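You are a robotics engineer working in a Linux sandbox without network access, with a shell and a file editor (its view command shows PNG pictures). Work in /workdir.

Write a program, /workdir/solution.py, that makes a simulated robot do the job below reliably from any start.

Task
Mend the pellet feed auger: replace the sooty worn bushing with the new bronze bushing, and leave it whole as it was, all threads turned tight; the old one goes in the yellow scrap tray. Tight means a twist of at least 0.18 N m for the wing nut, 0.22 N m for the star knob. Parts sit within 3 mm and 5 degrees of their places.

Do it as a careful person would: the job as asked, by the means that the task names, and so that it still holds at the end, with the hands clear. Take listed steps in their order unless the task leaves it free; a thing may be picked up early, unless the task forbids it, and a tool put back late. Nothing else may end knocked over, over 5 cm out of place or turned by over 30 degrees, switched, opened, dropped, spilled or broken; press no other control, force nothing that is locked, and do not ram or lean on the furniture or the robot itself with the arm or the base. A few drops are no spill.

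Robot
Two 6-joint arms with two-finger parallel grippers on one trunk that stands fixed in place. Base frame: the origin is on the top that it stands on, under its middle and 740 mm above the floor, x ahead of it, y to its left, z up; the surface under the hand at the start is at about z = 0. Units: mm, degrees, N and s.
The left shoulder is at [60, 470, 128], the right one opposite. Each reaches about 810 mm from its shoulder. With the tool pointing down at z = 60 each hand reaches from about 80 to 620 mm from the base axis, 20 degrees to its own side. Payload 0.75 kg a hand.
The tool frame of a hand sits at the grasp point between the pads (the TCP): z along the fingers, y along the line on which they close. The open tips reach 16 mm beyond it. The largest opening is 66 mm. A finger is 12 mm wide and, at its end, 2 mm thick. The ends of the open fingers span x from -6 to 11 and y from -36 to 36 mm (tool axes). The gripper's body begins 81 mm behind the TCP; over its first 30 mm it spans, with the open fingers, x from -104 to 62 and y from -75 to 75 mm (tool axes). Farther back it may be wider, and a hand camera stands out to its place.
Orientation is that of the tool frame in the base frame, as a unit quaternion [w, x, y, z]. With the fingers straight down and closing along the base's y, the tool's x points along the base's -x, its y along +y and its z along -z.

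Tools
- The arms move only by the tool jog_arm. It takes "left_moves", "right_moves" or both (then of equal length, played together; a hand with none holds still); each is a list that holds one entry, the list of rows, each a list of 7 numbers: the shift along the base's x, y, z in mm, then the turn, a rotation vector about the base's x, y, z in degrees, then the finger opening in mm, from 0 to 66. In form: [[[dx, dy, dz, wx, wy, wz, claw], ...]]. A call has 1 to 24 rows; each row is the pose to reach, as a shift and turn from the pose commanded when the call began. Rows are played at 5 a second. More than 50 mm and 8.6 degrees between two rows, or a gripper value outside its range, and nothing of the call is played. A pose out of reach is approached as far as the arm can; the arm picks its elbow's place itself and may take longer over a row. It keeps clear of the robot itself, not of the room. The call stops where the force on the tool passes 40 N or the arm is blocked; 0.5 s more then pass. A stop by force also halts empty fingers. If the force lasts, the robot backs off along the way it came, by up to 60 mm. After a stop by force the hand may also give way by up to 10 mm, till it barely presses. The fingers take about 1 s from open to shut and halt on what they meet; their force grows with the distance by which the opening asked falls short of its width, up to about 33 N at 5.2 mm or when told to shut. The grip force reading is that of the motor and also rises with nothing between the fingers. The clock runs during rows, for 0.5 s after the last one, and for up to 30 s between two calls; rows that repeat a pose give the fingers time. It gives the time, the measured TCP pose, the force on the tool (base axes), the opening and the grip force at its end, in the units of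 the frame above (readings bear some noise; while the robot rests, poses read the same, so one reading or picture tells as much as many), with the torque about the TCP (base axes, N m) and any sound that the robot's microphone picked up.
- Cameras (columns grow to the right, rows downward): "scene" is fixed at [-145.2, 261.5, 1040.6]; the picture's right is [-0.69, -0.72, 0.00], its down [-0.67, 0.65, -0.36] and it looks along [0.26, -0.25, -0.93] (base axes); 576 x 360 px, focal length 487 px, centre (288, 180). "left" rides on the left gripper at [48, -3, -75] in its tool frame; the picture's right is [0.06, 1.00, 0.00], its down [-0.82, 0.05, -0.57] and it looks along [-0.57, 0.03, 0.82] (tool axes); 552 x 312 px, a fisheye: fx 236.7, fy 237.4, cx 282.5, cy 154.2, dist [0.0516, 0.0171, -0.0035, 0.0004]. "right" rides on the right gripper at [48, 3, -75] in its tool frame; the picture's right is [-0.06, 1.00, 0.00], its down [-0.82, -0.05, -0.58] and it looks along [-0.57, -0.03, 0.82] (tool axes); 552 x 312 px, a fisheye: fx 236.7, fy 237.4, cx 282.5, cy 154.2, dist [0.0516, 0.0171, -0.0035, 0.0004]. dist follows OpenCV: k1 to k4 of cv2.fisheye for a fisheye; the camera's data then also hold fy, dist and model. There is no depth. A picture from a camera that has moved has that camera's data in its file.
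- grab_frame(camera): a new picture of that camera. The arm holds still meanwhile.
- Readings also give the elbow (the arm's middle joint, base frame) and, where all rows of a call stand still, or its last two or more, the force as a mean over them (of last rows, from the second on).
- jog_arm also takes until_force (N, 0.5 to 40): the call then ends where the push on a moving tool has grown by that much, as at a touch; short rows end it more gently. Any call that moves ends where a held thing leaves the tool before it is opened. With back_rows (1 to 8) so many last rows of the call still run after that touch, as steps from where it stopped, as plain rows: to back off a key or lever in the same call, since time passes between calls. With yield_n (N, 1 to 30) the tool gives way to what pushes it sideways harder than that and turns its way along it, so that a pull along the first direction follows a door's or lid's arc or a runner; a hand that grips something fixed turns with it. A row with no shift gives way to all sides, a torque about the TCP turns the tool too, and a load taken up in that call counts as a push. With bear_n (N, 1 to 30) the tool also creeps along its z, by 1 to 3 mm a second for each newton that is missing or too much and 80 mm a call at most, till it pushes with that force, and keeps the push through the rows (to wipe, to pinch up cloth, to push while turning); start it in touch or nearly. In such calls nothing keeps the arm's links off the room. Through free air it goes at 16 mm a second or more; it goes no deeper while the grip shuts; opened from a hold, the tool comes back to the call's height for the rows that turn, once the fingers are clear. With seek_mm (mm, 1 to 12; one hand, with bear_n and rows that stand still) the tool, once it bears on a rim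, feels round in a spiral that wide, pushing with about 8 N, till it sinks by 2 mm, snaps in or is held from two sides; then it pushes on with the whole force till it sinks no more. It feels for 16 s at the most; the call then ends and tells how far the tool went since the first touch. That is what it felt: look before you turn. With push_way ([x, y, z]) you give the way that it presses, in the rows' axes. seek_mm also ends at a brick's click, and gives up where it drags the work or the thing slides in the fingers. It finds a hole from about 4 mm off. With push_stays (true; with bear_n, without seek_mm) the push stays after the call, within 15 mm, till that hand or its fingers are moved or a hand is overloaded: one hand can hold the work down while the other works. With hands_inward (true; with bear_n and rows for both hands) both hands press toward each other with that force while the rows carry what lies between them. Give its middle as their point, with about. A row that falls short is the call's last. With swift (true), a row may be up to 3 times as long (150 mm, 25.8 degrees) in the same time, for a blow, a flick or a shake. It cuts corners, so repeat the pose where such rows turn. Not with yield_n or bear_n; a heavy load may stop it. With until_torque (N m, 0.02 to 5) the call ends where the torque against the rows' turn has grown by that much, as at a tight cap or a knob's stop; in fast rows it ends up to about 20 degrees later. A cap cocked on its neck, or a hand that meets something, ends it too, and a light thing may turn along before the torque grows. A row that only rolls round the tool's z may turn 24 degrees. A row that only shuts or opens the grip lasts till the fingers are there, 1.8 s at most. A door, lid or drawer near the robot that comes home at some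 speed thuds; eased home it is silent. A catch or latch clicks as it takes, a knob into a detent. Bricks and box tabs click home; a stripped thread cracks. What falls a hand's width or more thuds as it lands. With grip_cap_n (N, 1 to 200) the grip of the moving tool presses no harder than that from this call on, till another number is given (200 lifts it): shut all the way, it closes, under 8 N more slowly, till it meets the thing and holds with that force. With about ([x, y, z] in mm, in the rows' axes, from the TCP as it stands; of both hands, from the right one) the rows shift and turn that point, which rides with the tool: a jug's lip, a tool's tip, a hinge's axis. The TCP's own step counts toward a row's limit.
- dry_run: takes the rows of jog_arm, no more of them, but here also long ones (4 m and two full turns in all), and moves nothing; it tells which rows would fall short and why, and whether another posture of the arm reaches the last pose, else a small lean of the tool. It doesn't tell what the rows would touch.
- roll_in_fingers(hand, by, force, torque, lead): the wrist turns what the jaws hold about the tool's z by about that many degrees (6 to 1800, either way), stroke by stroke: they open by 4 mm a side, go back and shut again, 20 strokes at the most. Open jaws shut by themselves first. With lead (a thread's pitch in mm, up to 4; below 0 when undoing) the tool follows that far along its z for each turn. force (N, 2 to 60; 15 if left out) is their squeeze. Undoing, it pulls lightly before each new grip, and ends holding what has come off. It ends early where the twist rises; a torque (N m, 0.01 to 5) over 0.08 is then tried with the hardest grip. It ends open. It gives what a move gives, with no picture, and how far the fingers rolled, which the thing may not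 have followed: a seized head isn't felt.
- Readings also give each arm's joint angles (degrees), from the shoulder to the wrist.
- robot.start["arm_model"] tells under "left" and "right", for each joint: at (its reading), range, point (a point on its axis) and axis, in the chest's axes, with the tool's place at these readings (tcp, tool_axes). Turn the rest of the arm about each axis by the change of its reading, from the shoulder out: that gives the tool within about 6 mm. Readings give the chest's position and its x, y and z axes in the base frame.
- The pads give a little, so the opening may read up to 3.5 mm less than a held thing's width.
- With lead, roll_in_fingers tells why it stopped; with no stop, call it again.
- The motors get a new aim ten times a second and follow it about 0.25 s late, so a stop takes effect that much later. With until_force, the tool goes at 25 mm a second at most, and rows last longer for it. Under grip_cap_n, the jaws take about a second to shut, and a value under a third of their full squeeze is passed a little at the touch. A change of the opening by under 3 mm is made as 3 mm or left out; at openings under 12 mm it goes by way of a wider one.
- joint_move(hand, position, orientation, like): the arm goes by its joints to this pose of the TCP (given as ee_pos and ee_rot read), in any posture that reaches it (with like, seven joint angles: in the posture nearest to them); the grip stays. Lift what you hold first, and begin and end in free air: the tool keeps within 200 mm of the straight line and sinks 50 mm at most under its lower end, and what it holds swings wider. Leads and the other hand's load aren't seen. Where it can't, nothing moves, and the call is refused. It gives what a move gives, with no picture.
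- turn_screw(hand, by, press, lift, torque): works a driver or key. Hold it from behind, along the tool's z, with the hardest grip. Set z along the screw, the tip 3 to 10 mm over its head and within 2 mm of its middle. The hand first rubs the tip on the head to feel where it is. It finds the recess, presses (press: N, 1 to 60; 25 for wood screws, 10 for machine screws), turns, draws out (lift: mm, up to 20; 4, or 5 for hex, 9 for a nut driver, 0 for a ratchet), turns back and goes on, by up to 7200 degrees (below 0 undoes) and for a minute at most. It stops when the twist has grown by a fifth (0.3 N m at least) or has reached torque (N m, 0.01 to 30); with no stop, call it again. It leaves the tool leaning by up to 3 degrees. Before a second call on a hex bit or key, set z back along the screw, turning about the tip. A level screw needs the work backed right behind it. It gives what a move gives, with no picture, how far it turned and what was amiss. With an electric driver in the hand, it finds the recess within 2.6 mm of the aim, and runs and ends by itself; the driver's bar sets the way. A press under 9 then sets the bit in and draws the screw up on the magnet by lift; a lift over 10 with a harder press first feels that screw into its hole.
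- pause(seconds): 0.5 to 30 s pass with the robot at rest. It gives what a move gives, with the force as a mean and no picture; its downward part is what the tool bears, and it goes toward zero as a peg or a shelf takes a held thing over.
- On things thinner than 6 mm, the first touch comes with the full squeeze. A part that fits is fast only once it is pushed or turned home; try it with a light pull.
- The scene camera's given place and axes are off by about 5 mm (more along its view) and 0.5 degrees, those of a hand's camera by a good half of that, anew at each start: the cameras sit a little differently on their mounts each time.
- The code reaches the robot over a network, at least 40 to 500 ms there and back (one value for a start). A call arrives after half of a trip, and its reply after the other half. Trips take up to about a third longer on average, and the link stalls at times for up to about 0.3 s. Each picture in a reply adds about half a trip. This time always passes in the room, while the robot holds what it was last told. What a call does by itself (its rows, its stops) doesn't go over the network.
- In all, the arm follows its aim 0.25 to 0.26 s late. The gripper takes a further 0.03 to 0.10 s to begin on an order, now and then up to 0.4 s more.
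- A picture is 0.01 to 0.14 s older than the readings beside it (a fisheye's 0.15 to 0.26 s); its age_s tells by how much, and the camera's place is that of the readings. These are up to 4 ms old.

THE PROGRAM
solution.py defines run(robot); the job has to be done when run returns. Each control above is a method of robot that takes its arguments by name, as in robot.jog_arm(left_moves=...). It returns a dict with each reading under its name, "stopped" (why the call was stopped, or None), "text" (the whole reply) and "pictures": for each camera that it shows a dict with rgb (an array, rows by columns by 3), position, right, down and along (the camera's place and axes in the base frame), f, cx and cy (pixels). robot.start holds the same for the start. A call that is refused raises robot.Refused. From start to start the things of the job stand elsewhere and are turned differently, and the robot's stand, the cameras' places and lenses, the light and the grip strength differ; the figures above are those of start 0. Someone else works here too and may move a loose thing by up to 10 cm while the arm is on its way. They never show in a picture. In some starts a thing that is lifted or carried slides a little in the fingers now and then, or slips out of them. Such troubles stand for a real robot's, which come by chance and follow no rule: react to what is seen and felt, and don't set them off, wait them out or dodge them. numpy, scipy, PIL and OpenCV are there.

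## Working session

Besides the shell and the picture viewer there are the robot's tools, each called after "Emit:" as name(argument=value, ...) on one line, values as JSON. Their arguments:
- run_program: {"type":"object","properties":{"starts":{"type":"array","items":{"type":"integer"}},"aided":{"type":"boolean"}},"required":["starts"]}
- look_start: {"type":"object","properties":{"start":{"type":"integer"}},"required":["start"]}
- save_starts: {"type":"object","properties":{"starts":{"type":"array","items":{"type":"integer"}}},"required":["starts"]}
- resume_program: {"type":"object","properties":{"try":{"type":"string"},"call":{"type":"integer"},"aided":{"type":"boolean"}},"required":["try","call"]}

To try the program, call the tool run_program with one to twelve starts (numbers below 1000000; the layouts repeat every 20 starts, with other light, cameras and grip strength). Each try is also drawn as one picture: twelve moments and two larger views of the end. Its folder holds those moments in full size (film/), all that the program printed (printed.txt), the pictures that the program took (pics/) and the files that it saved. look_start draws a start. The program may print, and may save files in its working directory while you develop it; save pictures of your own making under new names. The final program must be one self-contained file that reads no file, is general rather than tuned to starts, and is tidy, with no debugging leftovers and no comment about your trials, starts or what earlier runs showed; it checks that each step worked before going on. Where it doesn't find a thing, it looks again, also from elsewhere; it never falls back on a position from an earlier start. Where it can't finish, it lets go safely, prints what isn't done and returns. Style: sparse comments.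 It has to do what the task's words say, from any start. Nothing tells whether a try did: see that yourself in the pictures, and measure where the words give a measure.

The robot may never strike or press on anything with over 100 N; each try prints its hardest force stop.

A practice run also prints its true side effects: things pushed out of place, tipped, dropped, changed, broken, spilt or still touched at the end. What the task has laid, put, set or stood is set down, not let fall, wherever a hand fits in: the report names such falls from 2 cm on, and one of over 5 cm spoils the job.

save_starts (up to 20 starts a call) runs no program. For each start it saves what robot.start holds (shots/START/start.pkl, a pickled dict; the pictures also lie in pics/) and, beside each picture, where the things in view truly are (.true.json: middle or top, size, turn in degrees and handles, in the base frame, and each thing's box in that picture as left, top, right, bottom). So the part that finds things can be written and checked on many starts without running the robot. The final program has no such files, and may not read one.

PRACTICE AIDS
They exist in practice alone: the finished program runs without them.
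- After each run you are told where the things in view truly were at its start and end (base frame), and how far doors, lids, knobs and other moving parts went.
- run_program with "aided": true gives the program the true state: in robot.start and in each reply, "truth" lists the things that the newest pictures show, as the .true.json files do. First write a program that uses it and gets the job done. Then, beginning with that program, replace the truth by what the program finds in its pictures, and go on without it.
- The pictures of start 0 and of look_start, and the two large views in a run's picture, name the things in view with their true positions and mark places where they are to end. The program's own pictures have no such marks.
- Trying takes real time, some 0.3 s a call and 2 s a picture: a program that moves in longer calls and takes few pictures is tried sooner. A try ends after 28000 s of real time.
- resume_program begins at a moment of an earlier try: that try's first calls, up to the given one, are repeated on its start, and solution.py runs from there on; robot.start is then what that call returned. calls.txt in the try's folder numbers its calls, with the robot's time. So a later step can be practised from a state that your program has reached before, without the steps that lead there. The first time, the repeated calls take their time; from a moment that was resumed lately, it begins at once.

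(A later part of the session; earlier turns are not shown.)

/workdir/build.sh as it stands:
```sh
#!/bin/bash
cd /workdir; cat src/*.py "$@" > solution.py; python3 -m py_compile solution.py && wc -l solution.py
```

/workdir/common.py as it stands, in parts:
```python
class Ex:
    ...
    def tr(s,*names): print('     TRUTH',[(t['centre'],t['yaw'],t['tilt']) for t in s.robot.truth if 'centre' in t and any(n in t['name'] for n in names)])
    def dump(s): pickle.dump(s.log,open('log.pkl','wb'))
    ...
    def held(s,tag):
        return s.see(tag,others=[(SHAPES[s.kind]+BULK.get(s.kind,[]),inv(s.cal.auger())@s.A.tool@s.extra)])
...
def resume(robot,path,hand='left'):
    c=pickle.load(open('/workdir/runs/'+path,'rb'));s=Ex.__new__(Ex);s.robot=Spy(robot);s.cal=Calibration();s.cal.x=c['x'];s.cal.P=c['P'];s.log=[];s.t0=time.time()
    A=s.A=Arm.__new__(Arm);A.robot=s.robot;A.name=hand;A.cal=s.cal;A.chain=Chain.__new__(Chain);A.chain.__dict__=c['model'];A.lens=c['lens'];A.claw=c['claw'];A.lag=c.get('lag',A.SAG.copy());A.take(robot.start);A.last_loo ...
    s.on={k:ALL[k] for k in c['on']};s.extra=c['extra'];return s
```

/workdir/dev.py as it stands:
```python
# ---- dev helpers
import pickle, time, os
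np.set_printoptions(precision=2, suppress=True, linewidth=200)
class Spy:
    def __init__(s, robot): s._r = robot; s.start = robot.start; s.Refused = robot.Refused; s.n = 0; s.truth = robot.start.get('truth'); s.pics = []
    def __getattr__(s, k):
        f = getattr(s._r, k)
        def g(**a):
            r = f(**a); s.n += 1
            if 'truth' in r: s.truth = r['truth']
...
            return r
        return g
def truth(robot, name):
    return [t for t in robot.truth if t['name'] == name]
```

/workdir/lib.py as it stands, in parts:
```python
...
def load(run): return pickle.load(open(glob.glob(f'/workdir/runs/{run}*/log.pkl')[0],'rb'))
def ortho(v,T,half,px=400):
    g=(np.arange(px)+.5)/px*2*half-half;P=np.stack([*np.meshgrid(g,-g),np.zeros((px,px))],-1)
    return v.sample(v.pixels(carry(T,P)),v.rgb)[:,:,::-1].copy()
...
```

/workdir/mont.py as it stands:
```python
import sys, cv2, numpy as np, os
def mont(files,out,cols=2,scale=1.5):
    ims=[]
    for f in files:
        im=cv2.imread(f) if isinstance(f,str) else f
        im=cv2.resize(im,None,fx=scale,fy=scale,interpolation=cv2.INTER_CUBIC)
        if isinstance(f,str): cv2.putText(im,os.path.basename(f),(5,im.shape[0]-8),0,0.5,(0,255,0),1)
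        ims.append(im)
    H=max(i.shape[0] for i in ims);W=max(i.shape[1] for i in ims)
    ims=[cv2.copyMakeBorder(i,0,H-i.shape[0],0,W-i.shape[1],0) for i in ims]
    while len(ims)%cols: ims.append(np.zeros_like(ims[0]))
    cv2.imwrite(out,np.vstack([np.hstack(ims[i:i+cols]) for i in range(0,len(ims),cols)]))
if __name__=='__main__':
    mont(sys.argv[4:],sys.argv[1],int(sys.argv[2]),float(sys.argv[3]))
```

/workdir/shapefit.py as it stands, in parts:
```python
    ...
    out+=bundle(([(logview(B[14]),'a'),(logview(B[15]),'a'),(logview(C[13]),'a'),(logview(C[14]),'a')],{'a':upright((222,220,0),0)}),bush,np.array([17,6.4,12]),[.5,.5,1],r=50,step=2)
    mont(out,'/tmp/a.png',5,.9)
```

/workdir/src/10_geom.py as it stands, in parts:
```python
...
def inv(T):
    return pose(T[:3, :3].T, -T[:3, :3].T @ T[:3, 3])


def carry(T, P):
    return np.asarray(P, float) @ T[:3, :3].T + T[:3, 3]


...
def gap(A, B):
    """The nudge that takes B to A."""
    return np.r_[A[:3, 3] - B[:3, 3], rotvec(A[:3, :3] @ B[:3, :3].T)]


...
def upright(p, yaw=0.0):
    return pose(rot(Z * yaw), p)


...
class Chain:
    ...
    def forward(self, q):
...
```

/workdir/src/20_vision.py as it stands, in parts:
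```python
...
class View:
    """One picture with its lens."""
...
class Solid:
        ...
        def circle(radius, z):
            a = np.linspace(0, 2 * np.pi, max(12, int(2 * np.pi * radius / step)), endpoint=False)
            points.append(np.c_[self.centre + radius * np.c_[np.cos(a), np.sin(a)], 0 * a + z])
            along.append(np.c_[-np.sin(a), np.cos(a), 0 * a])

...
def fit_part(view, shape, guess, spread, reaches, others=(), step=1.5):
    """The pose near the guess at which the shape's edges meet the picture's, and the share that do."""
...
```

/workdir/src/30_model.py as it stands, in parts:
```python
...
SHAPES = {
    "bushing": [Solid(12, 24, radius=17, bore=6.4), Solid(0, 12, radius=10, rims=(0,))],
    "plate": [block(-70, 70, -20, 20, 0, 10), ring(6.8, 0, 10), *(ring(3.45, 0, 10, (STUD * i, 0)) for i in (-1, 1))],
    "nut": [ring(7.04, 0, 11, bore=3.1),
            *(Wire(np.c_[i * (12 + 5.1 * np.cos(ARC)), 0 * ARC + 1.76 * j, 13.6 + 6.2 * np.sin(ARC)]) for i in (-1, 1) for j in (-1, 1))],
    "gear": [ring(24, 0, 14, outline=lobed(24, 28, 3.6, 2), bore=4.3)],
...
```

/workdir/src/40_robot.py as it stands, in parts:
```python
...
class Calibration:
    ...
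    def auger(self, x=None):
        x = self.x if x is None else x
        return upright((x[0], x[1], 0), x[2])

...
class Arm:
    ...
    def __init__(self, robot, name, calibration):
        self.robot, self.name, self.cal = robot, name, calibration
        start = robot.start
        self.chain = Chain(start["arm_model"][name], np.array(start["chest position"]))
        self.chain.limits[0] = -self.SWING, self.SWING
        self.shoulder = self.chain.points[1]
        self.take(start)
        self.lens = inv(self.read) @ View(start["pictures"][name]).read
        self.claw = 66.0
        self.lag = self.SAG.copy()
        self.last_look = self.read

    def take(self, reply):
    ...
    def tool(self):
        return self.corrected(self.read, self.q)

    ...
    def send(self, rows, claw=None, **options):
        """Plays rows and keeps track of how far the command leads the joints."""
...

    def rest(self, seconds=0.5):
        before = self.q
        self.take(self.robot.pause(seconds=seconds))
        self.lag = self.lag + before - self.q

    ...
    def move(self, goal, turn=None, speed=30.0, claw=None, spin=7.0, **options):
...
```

```bash
cd /workdir; cut -c1-250 runs/018*/printed.txt | head -48
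```

```text
12.9
9.3 0.74 12.9
3.6 0.85 12.9
-1.7 0.93 13.2
-7.6 1.03 13.2
-12.7 1.17 13.4
-18.1 1.21 13.4
-23.6 1.36 13.7
-28.9 1.4 14.0
-34.3 1.52 14.3
-40.1 1.53 15.4
     TRUTH [([155.0, 340.0, 10.0], -53.0, 0), ([285.0, 55.0, 126.0], -3.0, 0)]
17 pic 1 done None True (0.79, 367) corr [ 0.54 -0.27  0.05 -0.06  0.11 -0.17]
     TRUTH [([155.0, 340.0, 10.0], -53.0, 0), ([285.0, 55.0, 126.0], -4.0, 0)]
found [272.33 327.91  -0.06] 0.3826303177266193 0.9629629629629629
miss [ 0.09  2.09  2.17  0.14 -0.09  0.1 ]
held [-0.06  0.18 18.38] 0.9848484848484849 53.2
held [-0.2   0.05  0.18 -0.1  -0.17 -0.  ] 0.9618320610687023
36 pic 5 over None True (0.68, 383) corr [ 0.24 -0.19  0.09 -0.    0.08 -0.09]
47 pic 6 over None True (0.68, 373) corr [ 0.04 -0.06 -0.14  0.01  0.05 -0.03]
47 over t 896.5 at [284.26 111.45 169.44] -30.0 tilt [0.02 0.17] op 53.2 F [ 2.4 -2.2  3.5] [0.25 0.2  0.01] lag [ 0.28  0.94 -0.55 -0.35 -0.17  0.  ]
CHECKPOINT overgear 47
48 down t 898.1 at [284.   112.67 163.87] -30.1 tilt [-0.12  0.09] op 53.2 F [ 1.6 -3.3 15.1] [ 0.25  0.26 -0.03] lag [ 0.18  1.17  0.44 -0.11 -0.68  0.08]
49 down t 899.6 at [284.34 112.28 161.83] -29.6 tilt [-0.55  1.16] op 53.2 F [-0.7  1.6 20.1] [ 0.38  0.11 -0.05] lag [ 0.35  2.15  0.56  0.16 -0.67 -0.01]
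50 down t 901.6 at [286.34 109.31 147.78] -30.1 tilt [-0.7   0.97] op 53.2 F [ 1.6 -1.5 11.4] [-0.14 -0.02  0.02] lag [ 0.27  1.38  0.41 -0.15  0.29 -0.34]
51 down t 903.2 at [286.03 109.67 137.  ] -30.0 tilt [-0.4   0.77] op 53.2 F [ 5.1 -6.8  5.1] [ 0.28  0.04 -0.01] lag [0.27 1.06 0.49 0.19 0.15 0.02]
55 pic 7 done None True (0.75, 428) corr [ 0.08 -0.2  -0.07 -0.02  0.02 -0.06]
     TRUTH [([285.0, 110.0, 143.0], -92.0, 0)]
found [202.58 295.15   0.23] 160.63816066406952 1.0
miss [0.37 2.9  3.16 0.02 0.28 0.13]
held [-0.72  0.17 31.87] 1.0 29.4
held [-0.28  0.07  0.19 -0.08 -0.42  0.02] 1.0
78 pic 11 over None True (0.85, 222) corr [ 0.2  -0.29 -0.12 -0.07  0.03 -0.07]
89 pic 12 over None True (0.82, 211) corr [ 0.12 -0.01 -0.08 -0.02  0.02 -0.04]
89 over t 936.6 at [284.12 112.07 167.47] -90.3 tilt [ 0.   -0.37] op 29.4 F [-3.6  4.9 -0.8] [0.09 0.07 0.05] lag [-0.25  0.65 -0.52  0.43 -0.29 -0.33]
CHECKPOINT overknob 89
90 down t 937.7 at [284.45 111.74 166.26] -90.3 tilt [-0.39  0.53] op 29.4 F [ 3.  -5.8 15.2] [ 0.3   0.13 -0.05] lag [-0.12  1.4  -0.01  0.3  -0.02  0.19]
91 down t 938.9 at [284.51 111.69 166.22] -89.8 tilt [-0.8   0.77] op 29.4 F [ 1.6 -1.3 13. ] [-0.01  0.08 -0.02] lag [ 0.14  1.83 -0.07  0.45  0.19 -0.15]
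92 down t 940.3 at [284.44 111.65 166.18] -89.9 tilt [-1.04  1.34] op 29.4 F [-1.8  2.3 13.3] [ 0.02 -0.04 -0.01] lag [-0.24  2.2   0.16  0.47  0.02 -0.66]
94 turned 0 t 949.6 at [285.31 112.46 166.05] 150.5 tilt [-0.39  1.48] op 29.4 F [ 2.  -5.7 15.4] [0.29 0.17 0.02] lag [ 0.33  1.62 -0.24 -0.02  0.41 -0.17]
     TRUTH [([286.0, 117.0, 173.0], -20.0, 30)]
100 turned 1 t 959.9 at [284.91 110.66 161.22] 150.8 tilt [-0.31  1.03] op 29.4 F [ 3.2 -5.6  1.8] [0.1  0.   0.03] lag [ 0.06  0.92 -0.62  0.17  1.07 -0.7 ]
     TRUTH [([285.0, 110.0, 172.0], 52.0, 0)]
106 turned 2 t 970.4 at [282.17 111.54 156.93] 150.8 tilt [0.45 0.34] op 32.2 F [ 3.1 -6.6  3. ] [-0.13 -0.08  0.03] lag [-0.03  0.54 -0.68 -0.11  0.55 -0.79]
     TRUTH [([285.0, 110.0, 171.0], 108.0, 0)]
112 turned 3 t 980.9 at [281.25 112.   154.24] 150.6 tilt [0.67 0.29] op 31.9 F [ 1.9 -5.3  2.6] [-0.52 -0.03  0.06] lag [-0.15  0.6  -0.92 -0.3   0.57 -0.72]
     TRUTH [([285.0, 110.0, 170.0], 167.0, 0)]
118 turned 4 t 991.2 at [281.33 111.64 153.14] 150.7 tilt [0.55 0.32] op 31.9 F [ 1.  -2.4 -0.8] [-0.63  0.17  0.06] lag [-0.16  0.47 -0.81 -0.1   0.5  -0.71]
```

```bash
cd /workdir; python3 - <<'E'
s=open('src/40_robot.py').read()
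s=s.replace('''    def rest(self, seconds=0.5):''','''    def resync(self):
        """In free air: orders the pose that the arm is in, so that the command is known again."""
        aim = self.q + self.SAG
        T = self.chain.forward(aim)[0] @ inv(self.chain.forward(self.q)[0]) @ self.read
        x, y, z, w = Rotation.from_matrix(T[:3, :3]).as_quat().tolist()
        self.take(self.robot.joint_move(hand=self.name, position=T[:3, 3].tolist(), orientation=[w, x, y, z]))
        self.lag = aim - self.q

    def rest(self, seconds=0.5):''')
open('src/40_robot.py','w').write(s)
E
cat >> common.py <<'E'
def trials(s,c,y,top,depth,offs,seek):
    A=s.A;rng=np.random.default_rng(0)
    for o in offs:
        p=c+np.r_[o,0];g=lambda z:upright(p+Z*z,y)@inv(s.extra);at=lambda:(A.tool@s.extra)[:3,3]-c
        A.move(g(top+12),speed=8);A.resync();A.move(g(top+8),speed=3);A.move(g(top+4),speed=2);a=at()
        if A.opening<5: print('LOST');return
        t=A.reply['clock']
        if seek:
            r=A.send([np.zeros(6)],bear_n=seek[0],seek_mm=seek[1],push_way=[0,0,-1]);print(o,'before',a,'after',at(),'F',A.force,round(A.reply['clock']-t,1))
        else:
            A.move(g(top-depth),speed=2);b=at();print(o,'before',a,'after',b,'F',A.force)
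E
cat > exp3.py <<'E'
def run(robot):
    s=resume(robot,'018_start3/ck_overknob.pkl');A=s.A;R=s.robot;s.kind='knob';print(A.opening)
    try:
        c=s.cal.auger()[:3,3];A.resync();s.held('over')
        trials(s,c,90,164,5,[(0,0),(0,0),(1,0),(-1,0),(0,1),(0,-1),(1.5,0),(-1.5,0),(0,1.5),(0,-1.5),(2,0),(-2,0),(0,2),(0,-2)],None)
        trials(s,c,90,164,5,[(0,0),(2,0),(-2,0),(0,2),(0,-2),(2,2),(-3,0),(0,3)],(8,4))
        v=s.held('end');T,sh=fit_part(v,SHAPES['knob'],v.tool@s.extra,[2,2,2,3,3,3],(7,5,4,3,2,2));print('held',gap(inv(v.tool)@T,s.extra),sh);s.tr('knob')
    finally: s.dump()
E
./build.sh dev.py common.py exp3.py
```

```text
663 solution.py
```

Emit:
resume_program(try="018_start3", call=770, aided=true)

```text
start 3: the program ran to its end; ended at 1128 s after 115 calls; force stops 0; side effects: auger knob is still touched; picture: runs/019_start3/film.png
truly, at the start (base frame, mm): new bronze bushing middle [182.0, 14.0, 12.0], turned 159.0 degrees; retainer plate middle [285.0, 110.0, 111.0], turned -90.0 degrees; drive gear middle [285.0, 110.0, 143.0], turned -90.0 degrees; wing nut middle [285.0, 165.0, 126.0], turned -90.0 degrees; wing nut middle [285.0, 55.0, 126.0], turned -90.0 degrees; star knob middle [285.0, 110.0, 164.0], turned -90.0 degrees; sooty worn bushing middle [285.0, 110.0, 94.0], turned -90.0 degrees; yellow scrap tray inside top [280.0, -180.0, 4.0], turned -90.0 degrees; yellow scrap tray middle [280.0, -180.0, 13.0], turned -90.0 degrees; leaflet middle [567.0, 61.0, 133.0], turned -80.0 degrees
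truly, at the end (base frame, mm): new bronze bushing middle [286.0, 110.0, 94.0], turned 158.0 degrees; retainer plate middle [284.0, 111.0, 111.0], turned -90.0 degrees; drive gear middle [285.0, 110.0, 143.0], turned -92.0 degrees; wing nut middle [155.0, 340.0, 10.0], turned -53.0 degrees; wing nut middle [285.0, 55.0, 126.0], turned -4.0 degrees; star knob middle [285.0, 110.0, 172.0], turned 89.0 degrees; sooty worn bushing middle [222.0, 221.0, 12.0], turned -30.0 degrees; yellow scrap tray inside top [280.0, -180.0, 4.0], turned -90.0 degrees; leaflet middle [567.0, 61.0, 133.0], turned -80.0 degrees; yellow scrap tray middle [280.0, -180.0, 13.0], turned -90.0 degrees
0) before [  2.4   -0.48 168.72] after [  2.54  -0.44 164.25] F [ 6.1 -9.7  8.1]
(-2, 0) before [ -2.2   -0.05 168.26] after [ -1.81  -0.91 164.07] F [ 0.6 -2.8 16.7]
(0, 2) before [  0.29   2.48 166.85] after [  0.9    1.68 163.87] F [ 2.1 -1.  14.1]
(0, -2) before [  0.68  -2.47 165.84] after [  0.44  -1.09 162.59] F [ 4.6 -7.5  3.2]
   #78 jog_arm ['the left tool went since the first touch: [0.1, 0.0, -1.3]']
(0, 0) before [ -0.67  -1.05 166.53] after [  0.73  -1.28 156.22] F [-5.4  6.6 10.9] 17.7
   #83 jog_arm ['the left tool went since the first touch: [-2.1, 1.5, -6.1]', 'stopped in row 1 (left hand): it sank and bears again, or is held from two sides; the commanded pose is now the measured one']
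(2, 0) before [  1.79  -1.24 168.45] after [  0.44  -0.84 156.89] F [ 0.   2.1 -1.7] 9.0
   #88 jog_arm ['the left tool went since the first touch: [-17.5, 3.6, -5.5]']
(-2, 0) before [ -2.46   0.99 167.2 ] after [-19.63   4.14 157.23] F [ 0.1 -1.1  2.2] 12.9
   #93 jog_arm ['the left tool went since the first touch: [0.5, -2.8, -6.3]', 'stopped in row 1 (left hand): it sank and bears again, or is held from two sides; the commanded pose is now the measured one']
(0, 2) before [  0.41   1.59 168.95] after [  1.01  -1.36 156.14] F [-1.   2.2 -0.8] 7.4
   #98 jog_arm ['the left tool went since the first touch: [-1.1, 0.7, -6.1]', 'stopped in row 1 (left hand): it sank and bears again, or is held from two sides; the commanded pose is now the measured one']
(0, -2) before [  1.57  -1.4  167.03] after [  0.92  -0.96 155.99] F [ 1.  -1.3  1. ] 3.0
   #103 jog_arm ['the left tool went since the first touch: [-1.4, 3.3, -0.2]']
(2, 2) before [  2.13   1.46 167.33] after [  1.38   4.3  162.64] F [0.6 1.2 6.8] 17.8
   #108 jog_arm ['the left tool went since the first touch: [2.4, -1.7, -6.8]', 'stopped in row 1 (left hand): it sank and bears again, or is held from two sides; the commanded pose is now the measured one']
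(-3, 0) before [ -1.49   0.99 167.17] after [  0.81  -1.32 155.96] F [ 0.2  1.  -2. ] 7.5
   #113 jog_arm ['the left tool went since the first touch: [0.7, -3.9, -6.7]', 'stopped in row 1 (left hand): it sank and bears again, or is held from two sides; the commanded pose is now the measured one']
(0, 3) before [  0.01   2.57 166.57] after [  0.95  -1.28 156.08] F [-0.7  1.2 -1.6] 7.3
115 pic 1 end None True (0.83, 203) corr [ 0.04 -0.01 -0.08 -0.01  0.03 -0.02]
held [-0.53  0.   -0.9   0.21 -0.02 -0.04] 1.0
     TRUTH [([285.0, 110.0, 172.0], 89.0, 0)]
```

```bash
cd /workdir; cut -c1-300 runs/019*/printed.txt | head -20
```

```text
29.4
3 pic 0 over None True (0.83, 212) corr [ 0.08  0.04 -0.08 -0.01  0.02 -0.03]
(0, 0) before [ -0.4   -0.08 167.76] after [  0.28  -1.13 159.59] F [ 2.1 -3.1  2.4]
(0, 0) before [  0.08   0.14 166.04] after [  0.8   -0.96 157.5 ] F [ 1.2 -2.6  5.4]
(1, 0) before [  0.95  -0.7  168.51] after [  2.36  -0.22 164.04] F [ 5.6 -7.8  9.6]
(-1, 0) before [ -0.69  -0.32 168.73] after [  0.24  -0.59 159.19] F [ 4.2 -8.3  2.7]
(0, 1) before [  0.24   0.68 170.14] after [  0.37  -0.35 159.88] F [ 1.9 -4.3  3.8]
(0, -1) before [ -0.   -2.3 167.7] after [  0.26  -2.39 163.74] F [ 3.1 -6.2 13.7]
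(1.5, 0) before [  2.48   0.53 167.06] after [  2.52   0.36 163.98] F [ 4.8 -7.   9.2]
(-1.5, 0) before [ -1.02   1.44 167.  ] after [ -0.68   0.7  163.9 ] F [ 1.1 -2.1 10.6]
(0, 1.5) before [ -0.03   1.53 168.38] after [ -0.05   1.43 164.09] F [ 4.7 -7.2  6.6]
(0, -1.5) before [ -0.56  -1.67 165.84] after [  0.67  -0.94 157.43] F [-0.5  0.5  3.7]
(2, 0) before [  2.4   -0.48 168.72] after [  2.54  -0.44 164.25] F [ 6.1 -9.7  8.1]
(-2, 0) before [ -2.2   -0.05 168.26] after [ -1.81  -0.91 164.07] F [ 0.6 -2.8 16.7]
(0, 2) before [  0.29   2.48 166.85] after [  0.9    1.68 163.87] F [ 2.1 -1.  14.1]
(0, -2) before [  0.68  -2.47 165.84] after [  0.44  -1.09 162.59] F [ 4.6 -7.5  3.2]
   #78 jog_arm ['the left tool went since the first touch: [0.1, 0.0, -1.3]']
(0, 0) before [ -0.67  -1.05 166.53] after [  0.73  -1.28 156.22] F [-5.4  6.6 10.9] 17.7
   #83 jog_arm ['the left tool went since the first touch: [-2.1, 1.5, -6.1]', 'stopped in row 1 (left hand): it sank and bears again, or is held from two sides; the commanded pose is now the measured one']
(2, 0) before [  1.79  -1.24 168.45] after [  0.44  -0.84 156.89] F [ 0.   2.1 -1.7] 9.0
```

```bash
cd /workdir; python3 - <<'E'
from lib import *
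out=[]
for n in range(20):
    s=pickle.load(open(f'shots/{n}/start.pkl','rb'));v=View(s['pictures']['scene'])
    im=ortho(v,upright((200,0,0),-90),600,400)
    th=json.load(open(f'shots/{n}/pics/000_scene.true.json'))['things']
    f=lambda p:(int(200-p[1]/3),int(200-(p[0]-200)/3))
    d={t['name']:t for t in th}
    for k,c in (('retainer plate',(0,0,255)),('new bronze bushing',(0,255,0)),('yellow scrap tray',(255,0,0)),('leaflet',(255,0,255))):
        if k in d:
            t=d[k];P=carry(upright(t['centre'],t['yaw']),np.array([(-1,-1,0),(1,-1,0),(1,1,0),(-1,1,0)])*np.array(t['size'])/2);cv2.polylines(im,[np.array([f(p) for p in P])],True,c)
    for p in ((0,0),(60,470),(60,-470)): cv2.circle(im,f(p),4,(0,255,255),-1)
    cv2.putText(im,str(n),(3,20),0,.7,(0,255,0),2);out.append(im)
    print(n,[(k[:7],d[k]['centre'][:2],d[k]['yaw']) for k in ('retainer plate','new bronze bushing','yellow scrap tray','leaflet') if k in d],np.round(s['left_ee_pos']),np.round(s['right_ee_pos']),[k for k in d if k not in ('retainer plate','new bronze bushing','yellow scrap tray','leaflet','drive gear','wing nut','star knob','sooty worn bushing','yellow scrap tray inside')])
mont(out,'/tmp/a.png',5,1)
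E
```

```text
0 [('retaine', [135.0, 60.0], -90.0), ('new bro', [176.0, 203.0], 128.0), ('yellow ', [130.0, -230.0], -90.0), ('leaflet', [380.0, 165.0], -102.0)] [299. 189. 352.] [276. -84. 328.] []
1 [('retaine', [115.0, -110.0], 90.0), ('new bro', [286.0, -25.0], 1.0)] [300. 470. 325.] [ 314. -277.  329.] []
2 [('retaine', [285.0, 110.0], -90.0), ('new bro', [193.0, -47.0], 150.0), ('yellow ', [280.0, -180.0], -90.0), ('leaflet', [576.0, 183.0], -91.0)] [302. 184. 328.] [273. -93. 328.] []
3 [('retaine', [285.0, 110.0], -90.0), ('new bro', [182.0, 14.0], 159.0), ('yellow ', [280.0, -180.0], -90.0), ('leaflet', [567.0, 61.0], -80.0)] [260. 125. 329.] [277. -82. 328.] []
4 [('retaine', [285.0, 110.0], -90.0), ('new bro', [139.0, 188.0], 147.0), ('yellow ', [280.0, -180.0], -90.0), ('leaflet', [468.0, 236.0], -83.0)] [278. 219. 329.] [ 300. -470.  325.] []
5 [('retaine', [285.0, 110.0], -90.0), ('new bro', [117.0, 107.0], 124.0), ('yellow ', [231.0, -97.0], 95.0), ('leaflet', [549.0, 212.0], -79.0)] [283. 213. 329.] [ 300. -470.  325.] []
6 [('retaine', [285.0, 110.0], -90.0), ('new bro', [158.0, 25.0], -103.0), ('yellow ', [280.0, -180.0], -90.0), ('leaflet', [483.0, 138.0], -81.0)] [299. 189. 328.] [ 301. -470.  325.] []
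7 [('retaine', [285.0, 110.0], -90.0), ('new bro', [323.0, -29.0], -108.0), ('yellow ', [174.0, -91.0], -33.0), ('leaflet', [500.0, 131.0], -94.0)] [308. 174. 328.] [274. -92. 328.] []
8 [('retaine', [185.0, 110.0], -90.0), ('new bro', [297.0, 65.0], 111.0), ('yellow ', [180.0, -180.0], -90.0), ('leaflet', [490.0, 181.0], -92.0)] [284. 211. 329.] [ 300. -470.  325.] []
9 [('retaine', [185.0, 110.0], -90.0), ('new bro', [119.0, 221.0], 69.0), ('yellow ', [180.0, -180.0], -90.0), ('leaflet', [483.0, 54.0], -104.0)] [315. 275. 328.] [ 301. -470.  325.] []
10 [('retaine', [285.0, 10.0], -90.0), ('new bro', [301.0, 160.0], 121.0), ('yellow ', [144.0, -152.0], -176.0), ('leaflet', [570.0, -118.0], -71.0)] [257. 133. 328.] [273. -94. 328.] []
11 [('retaine', [185.0, 110.0], -90.0), ('new bro', [157.0, -35.0], -12.0), ('yellow ', [180.0, -180.0], -90.0), ('leaflet', [448.0, 233.0], -106.0)] [292. 201. 329.] [ 301. -470.  325.] []
12 [('retaine', [135.0, 60.0], -90.0), ('new bro', [141.0, 191.0], 27.0), ('yellow ', [130.0, -230.0], -90.0), ('leaflet', [361.0, 177.0], -96.0)] [290. 202. 329.] [ 301. -470.  325.] []
13 [('retaine', [285.0, 110.0], -90.0), ('new bro', [364.0, 222.0], 61.0), ('yellow ', [280.0, -180.0], -90.0), ('leaflet', [562.0, 78.0], -96.0)] [312. 278. 329.] [ 301. -470.  325.] []
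14 [('retaine', [235.0, 60.0], -90.0), ('new bro', [129.0, 98.0], -89.0), ('leaflet', [434.0, 33.0], -106.0)] [299. 188. 329.] [ 300. -470.  325.] []
15 [('retaine', [185.0, 110.0], -90.0), ('new bro', [233.0, -50.0], -30.0), ('yellow ', [180.0, -180.0], -90.0), ('leaflet', [471.0, -8.0], -101.0)] [306. 177. 328.] [ 301. -470.  325.] []
16 [('retaine', [285.0, 110.0], -90.0), ('new bro', [108.0, -15.0], 96.0), ('yellow ', [280.0, -180.0], -90.0), ('leaflet', [474.0, 128.0], -82.0)] [254. 137. 329.] [276. -86. 328.] []
17 [('retaine', [185.0, 110.0], -90.0), ('new bro', [281.0, -32.0], -115.0), ('yellow ', [180.0, -180.0], -90.0), ('leaflet', [429.0, 119.0], -90.0)] [299. 189. 329.] [276. -86. 328.] []
18 [('retaine', [285.0, 110.0], -90.0), ('new bro', [186.0, 8.0], 169.0), ('yellow ', [280.0, -180.0], -90.0), ('leaflet', [510.0, 47.0], -106.0)] [309. 171. 329.] [276. -87. 328.] []
19 [('retaine', [185.0, 110.0], -90.0), ('new bro', [297.0, 37.0], -171.0), ('yellow ', [180.0, -180.0], -90.0), ('leaflet', [469.0, 21.0], -101.0)] [294. 196. 329.] [ 301. -470.  326.] []
```

View /tmp/a.png

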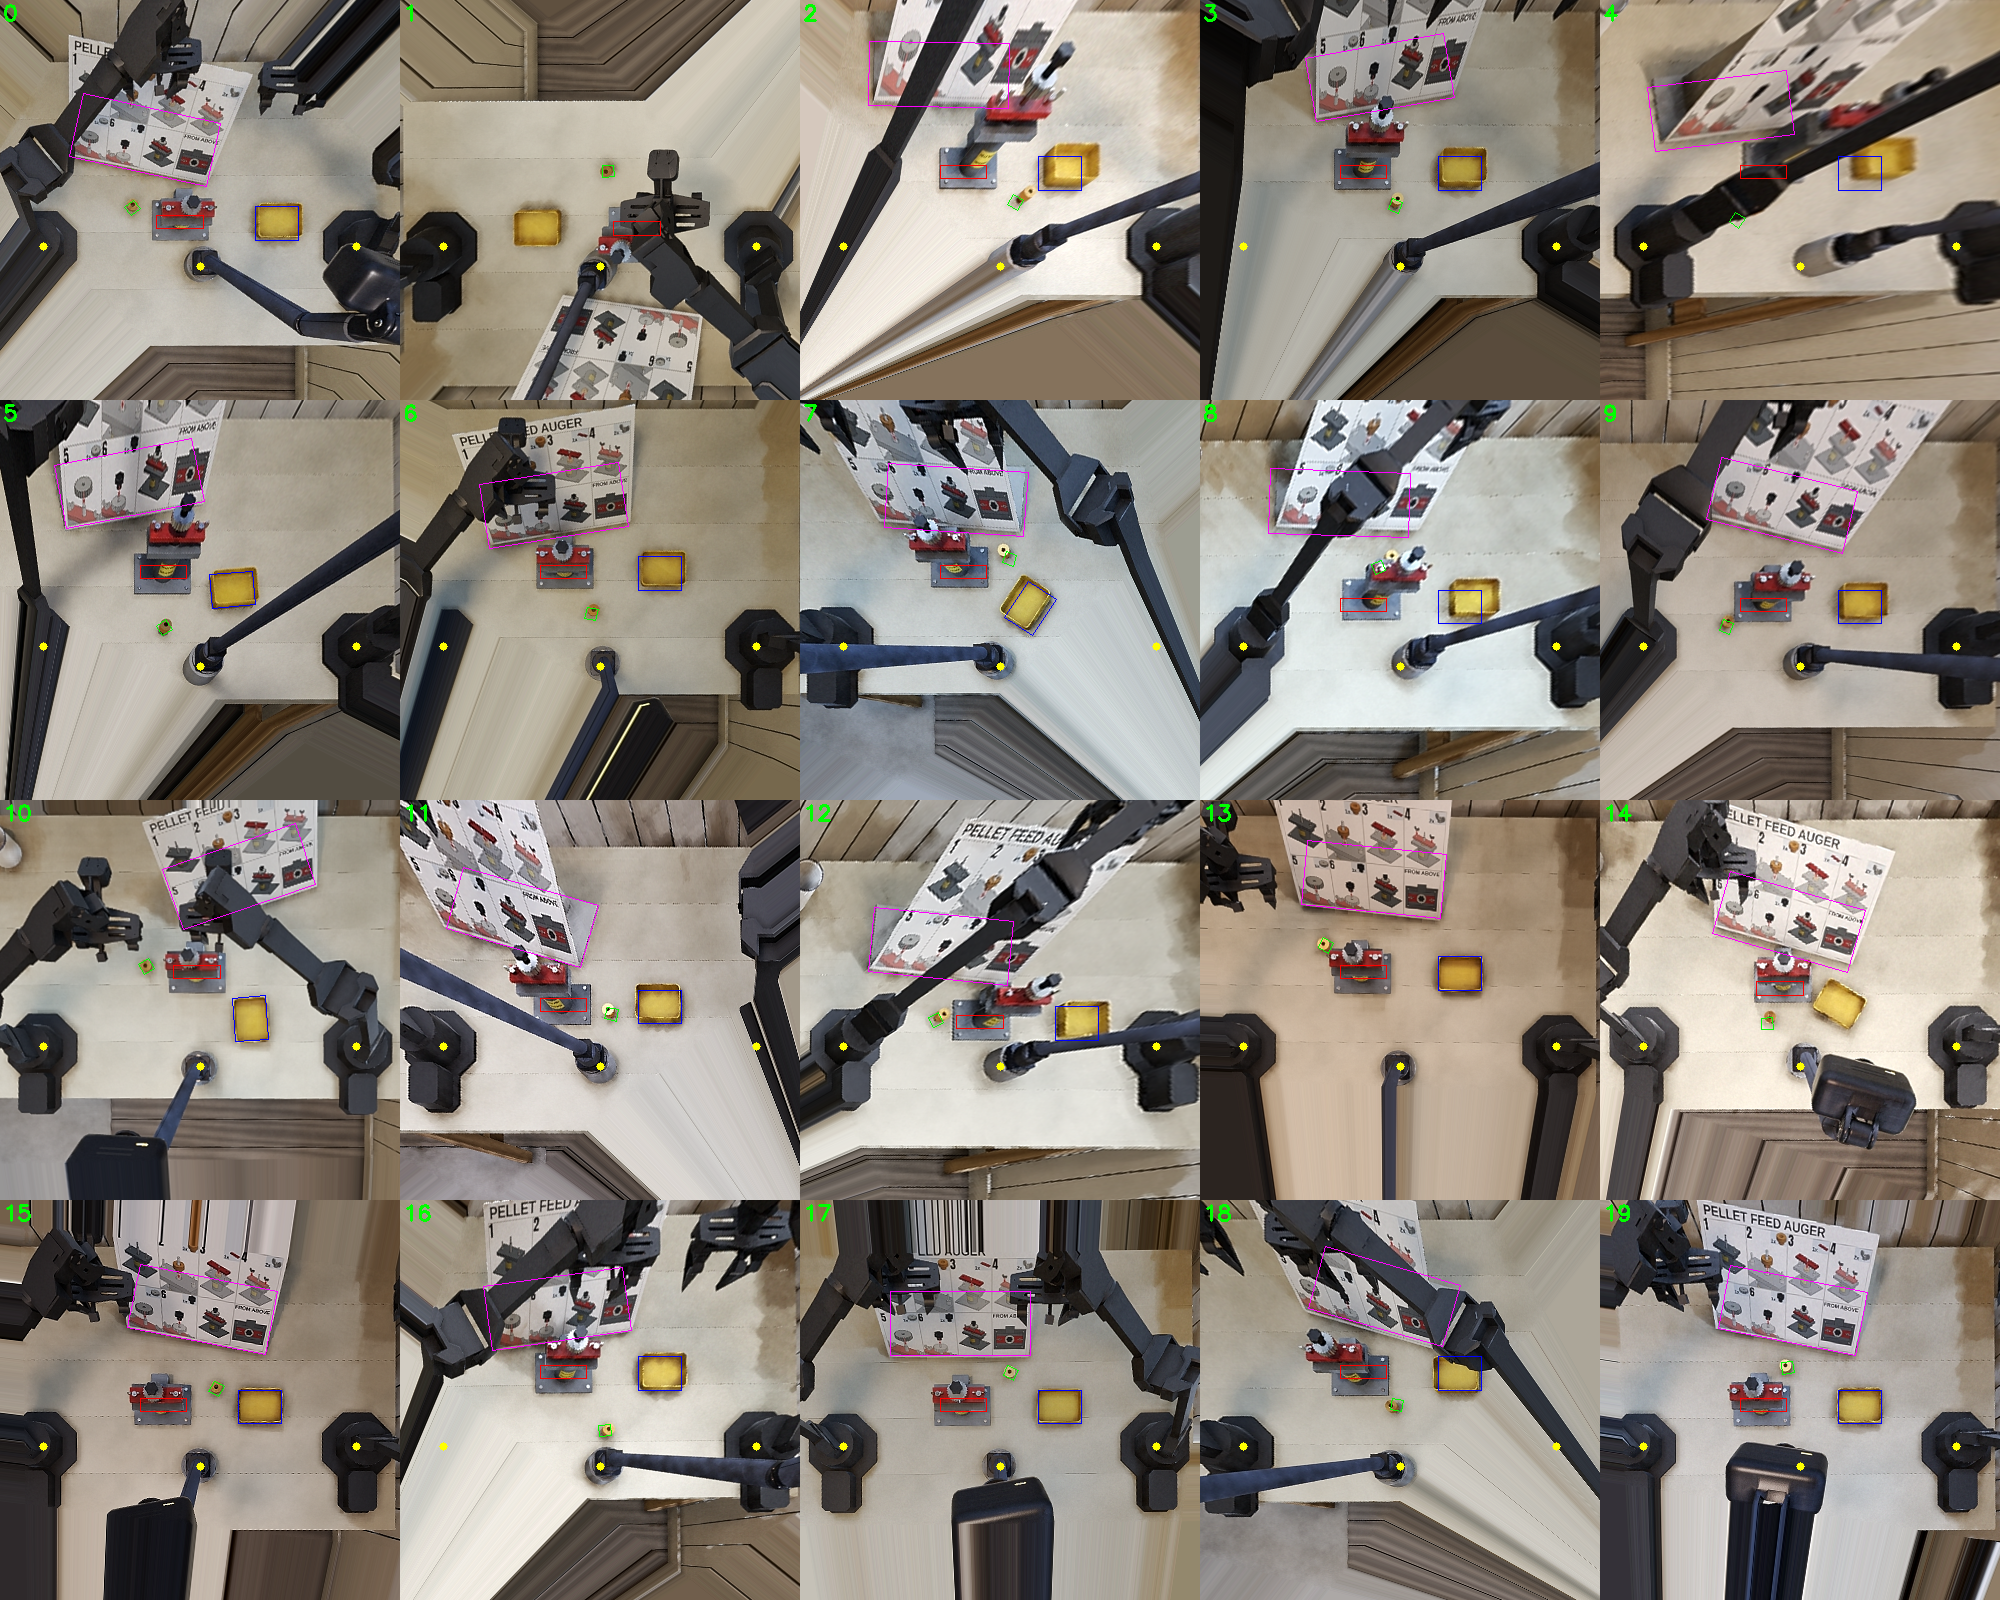

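```bash
cd /workdir && ls && cat src/10_geom.py src/30_model.py && cat build.sh dev.py
```

```text
__pycache__
build.sh
ck.py
common.py
dev.py
exp1.py
exp2.py
exp3.py
exp4.py
kin.py
lib.py
mkck.py
mont.py
pics
runs
shapefit.py
shots
show.py
solution.py
src
start0
vis.py
"""Mends the pellet feed auger: strips it, swaps the bushing and builds it up again."""
import cv2
import numpy as np
from scipy.spatial.transform import Rotation

X, Y, Z = np.eye(3)
DOWN = np.diag([-1.0, 1.0, -1.0])


def rot(w):
    return cv2.Rodrigues(np.radians(np.asarray(w, float)))[0]


def rotvec(R):
    return Rotation.from_matrix(R).as_rotvec(degrees=True)


def pose(R=np.eye(3), p=(0, 0, 0)):
    T = np.eye(4)
    T[:3, :3], T[:3, 3] = R, p
    return T


def inv(T):
    return pose(T[:3, :3].T, -T[:3, :3].T @ T[:3, 3])


def carry(T, P):
    return np.asarray(P, float) @ T[:3, :3].T + T[:3, 3]


def nudge(T, d):
    """T shifted by d[:3] and turned by d[3:] about its own origin, in its parent's axes."""
    return pose(rot(d[3:]) @ T[:3, :3], T[:3, 3] + d[:3])


def gap(A, B):
    """The nudge that takes B to A."""
    return np.r_[A[:3, 3] - B[:3, 3], rotvec(A[:3, :3] @ B[:3, :3].T)]


def raised(T, dz):
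    return pose(T[:3, :3], T[:3, 3] + Z * dz)


def upright(p, yaw=0.0):
    return pose(rot(Z * yaw), p)


def hand_pose(p, yaw, lean=0.0):
    """Fingers down at p; a positive lean takes the wrist away from the camera's side."""
    return pose(rot(Z * yaw) @ rot(Y * lean) @ DOWN, p)


def yaw_of(T):
    return np.degrees(np.arctan2(-T[0, 1], T[1, 1]))


def tilt_of(T):
    return np.degrees(np.arccos(np.clip(T[2, 2], -1, 1)))


def wrap(a, period=360.0):
    return (a + period / 2) % period - period / 2


def norm(v):
    return float(np.linalg.norm(v))


class Chain:
    """The joint chain of one arm, as the motors read it."""

    def __init__(self, model, chest):
        self.live = [i for i, a in enumerate(model["axis"]) if norm(a) > 0.5]
        self.at = np.array(model["at"])[self.live]
        self.points = np.array(model["point"])[self.live] + chest
        axes = np.array(model["axis"])[self.live]
        self.axes = axes / np.linalg.norm(axes, axis=1)[:, None]
        self.limits = np.array(model["range"], float)[self.live]
        self.tool = pose(Rotation.from_matrix(np.array(model["tool_axes"]).T).as_matrix(), np.array(model["tcp"]) + chest)

    def forward(self, q):
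        T, axes, points = np.eye(4), [], []
        for axis, point, turn in zip(self.axes, self.points, q - self.at):
            axes.append(T[:3, :3] @ axis)
            points.append(carry(T, point))
            R = rot(axis * turn)
            T = T @ pose(R, point - R @ point)
        T = T @ self.tool
        return T, np.vstack([np.radians(np.cross(axes, T[:3, 3] - points).T), np.array(axes).T])

    def solve(self, goal, q):
        """Joint angles near q for the goal, or None."""
        q = np.array(q, float)
        for _ in range(30):
            T, J = self.forward(q)
            e = gap(goal, T)
            if np.abs(e).max() < 0.01:
                return q
            step = np.linalg.solve(J.T @ J + 1e-4 * np.eye(6), J.T @ e)
            q += step * min(1.0, 25 / np.abs(step).max())
        return None


# The auger's frame: origin on the table under the shaft, x along the plate, y toward the chute.
STUD = 55.0
STUD_TOP, SHAFT_TOP = 128.0, 164.0
HOUSING = [block(-85.4, 85.4, -60.3, 60.3, 0, 4), Solid(4, 80, radius=30.5, rims=()), block(-70, 70, -36, 36, 80, 94),
           block(-23.1, 23.1, 20, 74.5, 20, 61.3), ring(10.4, 93, 94),
           *(ring(4.7, 4, 9.5, (70.2 * i, 45.2 * j)) for i in (-1, 1) for j in (-1, 1)),
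           *(ring(6.85, 94, 106, (STUD * i, 0)) for i in (-1, 1)),
           *(Solid(106, STUD_TOP, (STUD * i, 0), 3, plain=True) for i in (-1, 1)),
           Solid(94, 136, radius=6, plain=True), Solid(136, SHAFT_TOP, radius=4, plain=True)]
ARC = np.radians(np.linspace(20, 170, 12))
SHAPES = {
    "bushing": [Solid(12, 24, radius=17, bore=6.4), Solid(0, 12, radius=10, rims=(0,))],
    "plate": [block(-70, 70, -20, 20, 0, 10), ring(6.8, 0, 10), *(ring(3.45, 0, 10, (STUD * i, 0)) for i in (-1, 1))],
    "nut": [ring(7.04, 0, 11, bore=3.1),
            *(Wire(np.c_[i * (12 + 5.1 * np.cos(ARC)), 0 * ARC + 1.76 * j, 13.6 + 6.2 * np.sin(ARC)]) for i in (-1, 1) for j in (-1, 1))],
    "gear": [ring(24, 0, 14, outline=lobed(24, 28, 3.6, 2), bore=4.3)],
    "knob": [ring(14, 15, 28.5, outline=lobed(6, 16.85, 3.05, 10)), Solid(0, 15, radius=8, plain=True)],
}


#!/bin/bash
cd /workdir; cat src/*.py "$@" > solution.py; python3 -m py_compile solution.py && wc -l solution.py
# ---- dev helpers
import pickle, time, os
np.set_printoptions(precision=2, suppress=True, linewidth=200)
class Spy:
    def __init__(s, robot): s._r = robot; s.start = robot.start; s.Refused = robot.Refused; s.n = 0; s.truth = robot.start.get('truth'); s.pics = []
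    def __getattr__(s, k):
        f = getattr(s._r, k)
        def g(**a):
            r = f(**a); s.n += 1
            if 'truth' in r: s.truth = r['truth']
            ex = [x for x in r['text'].split('\n') if not x.startswith(('left_', 'right_', 'chest', 'clock', 'left joints', 'right joints', 'taken', 'stops so far'))]
            if ex or r['stopped']: print('   #%d %s' % (s.n, k), ex or r['stopped'])
            return r
        return g
def truth(robot, name):
    return [t for t in robot.truth if t['name'] == name]
```

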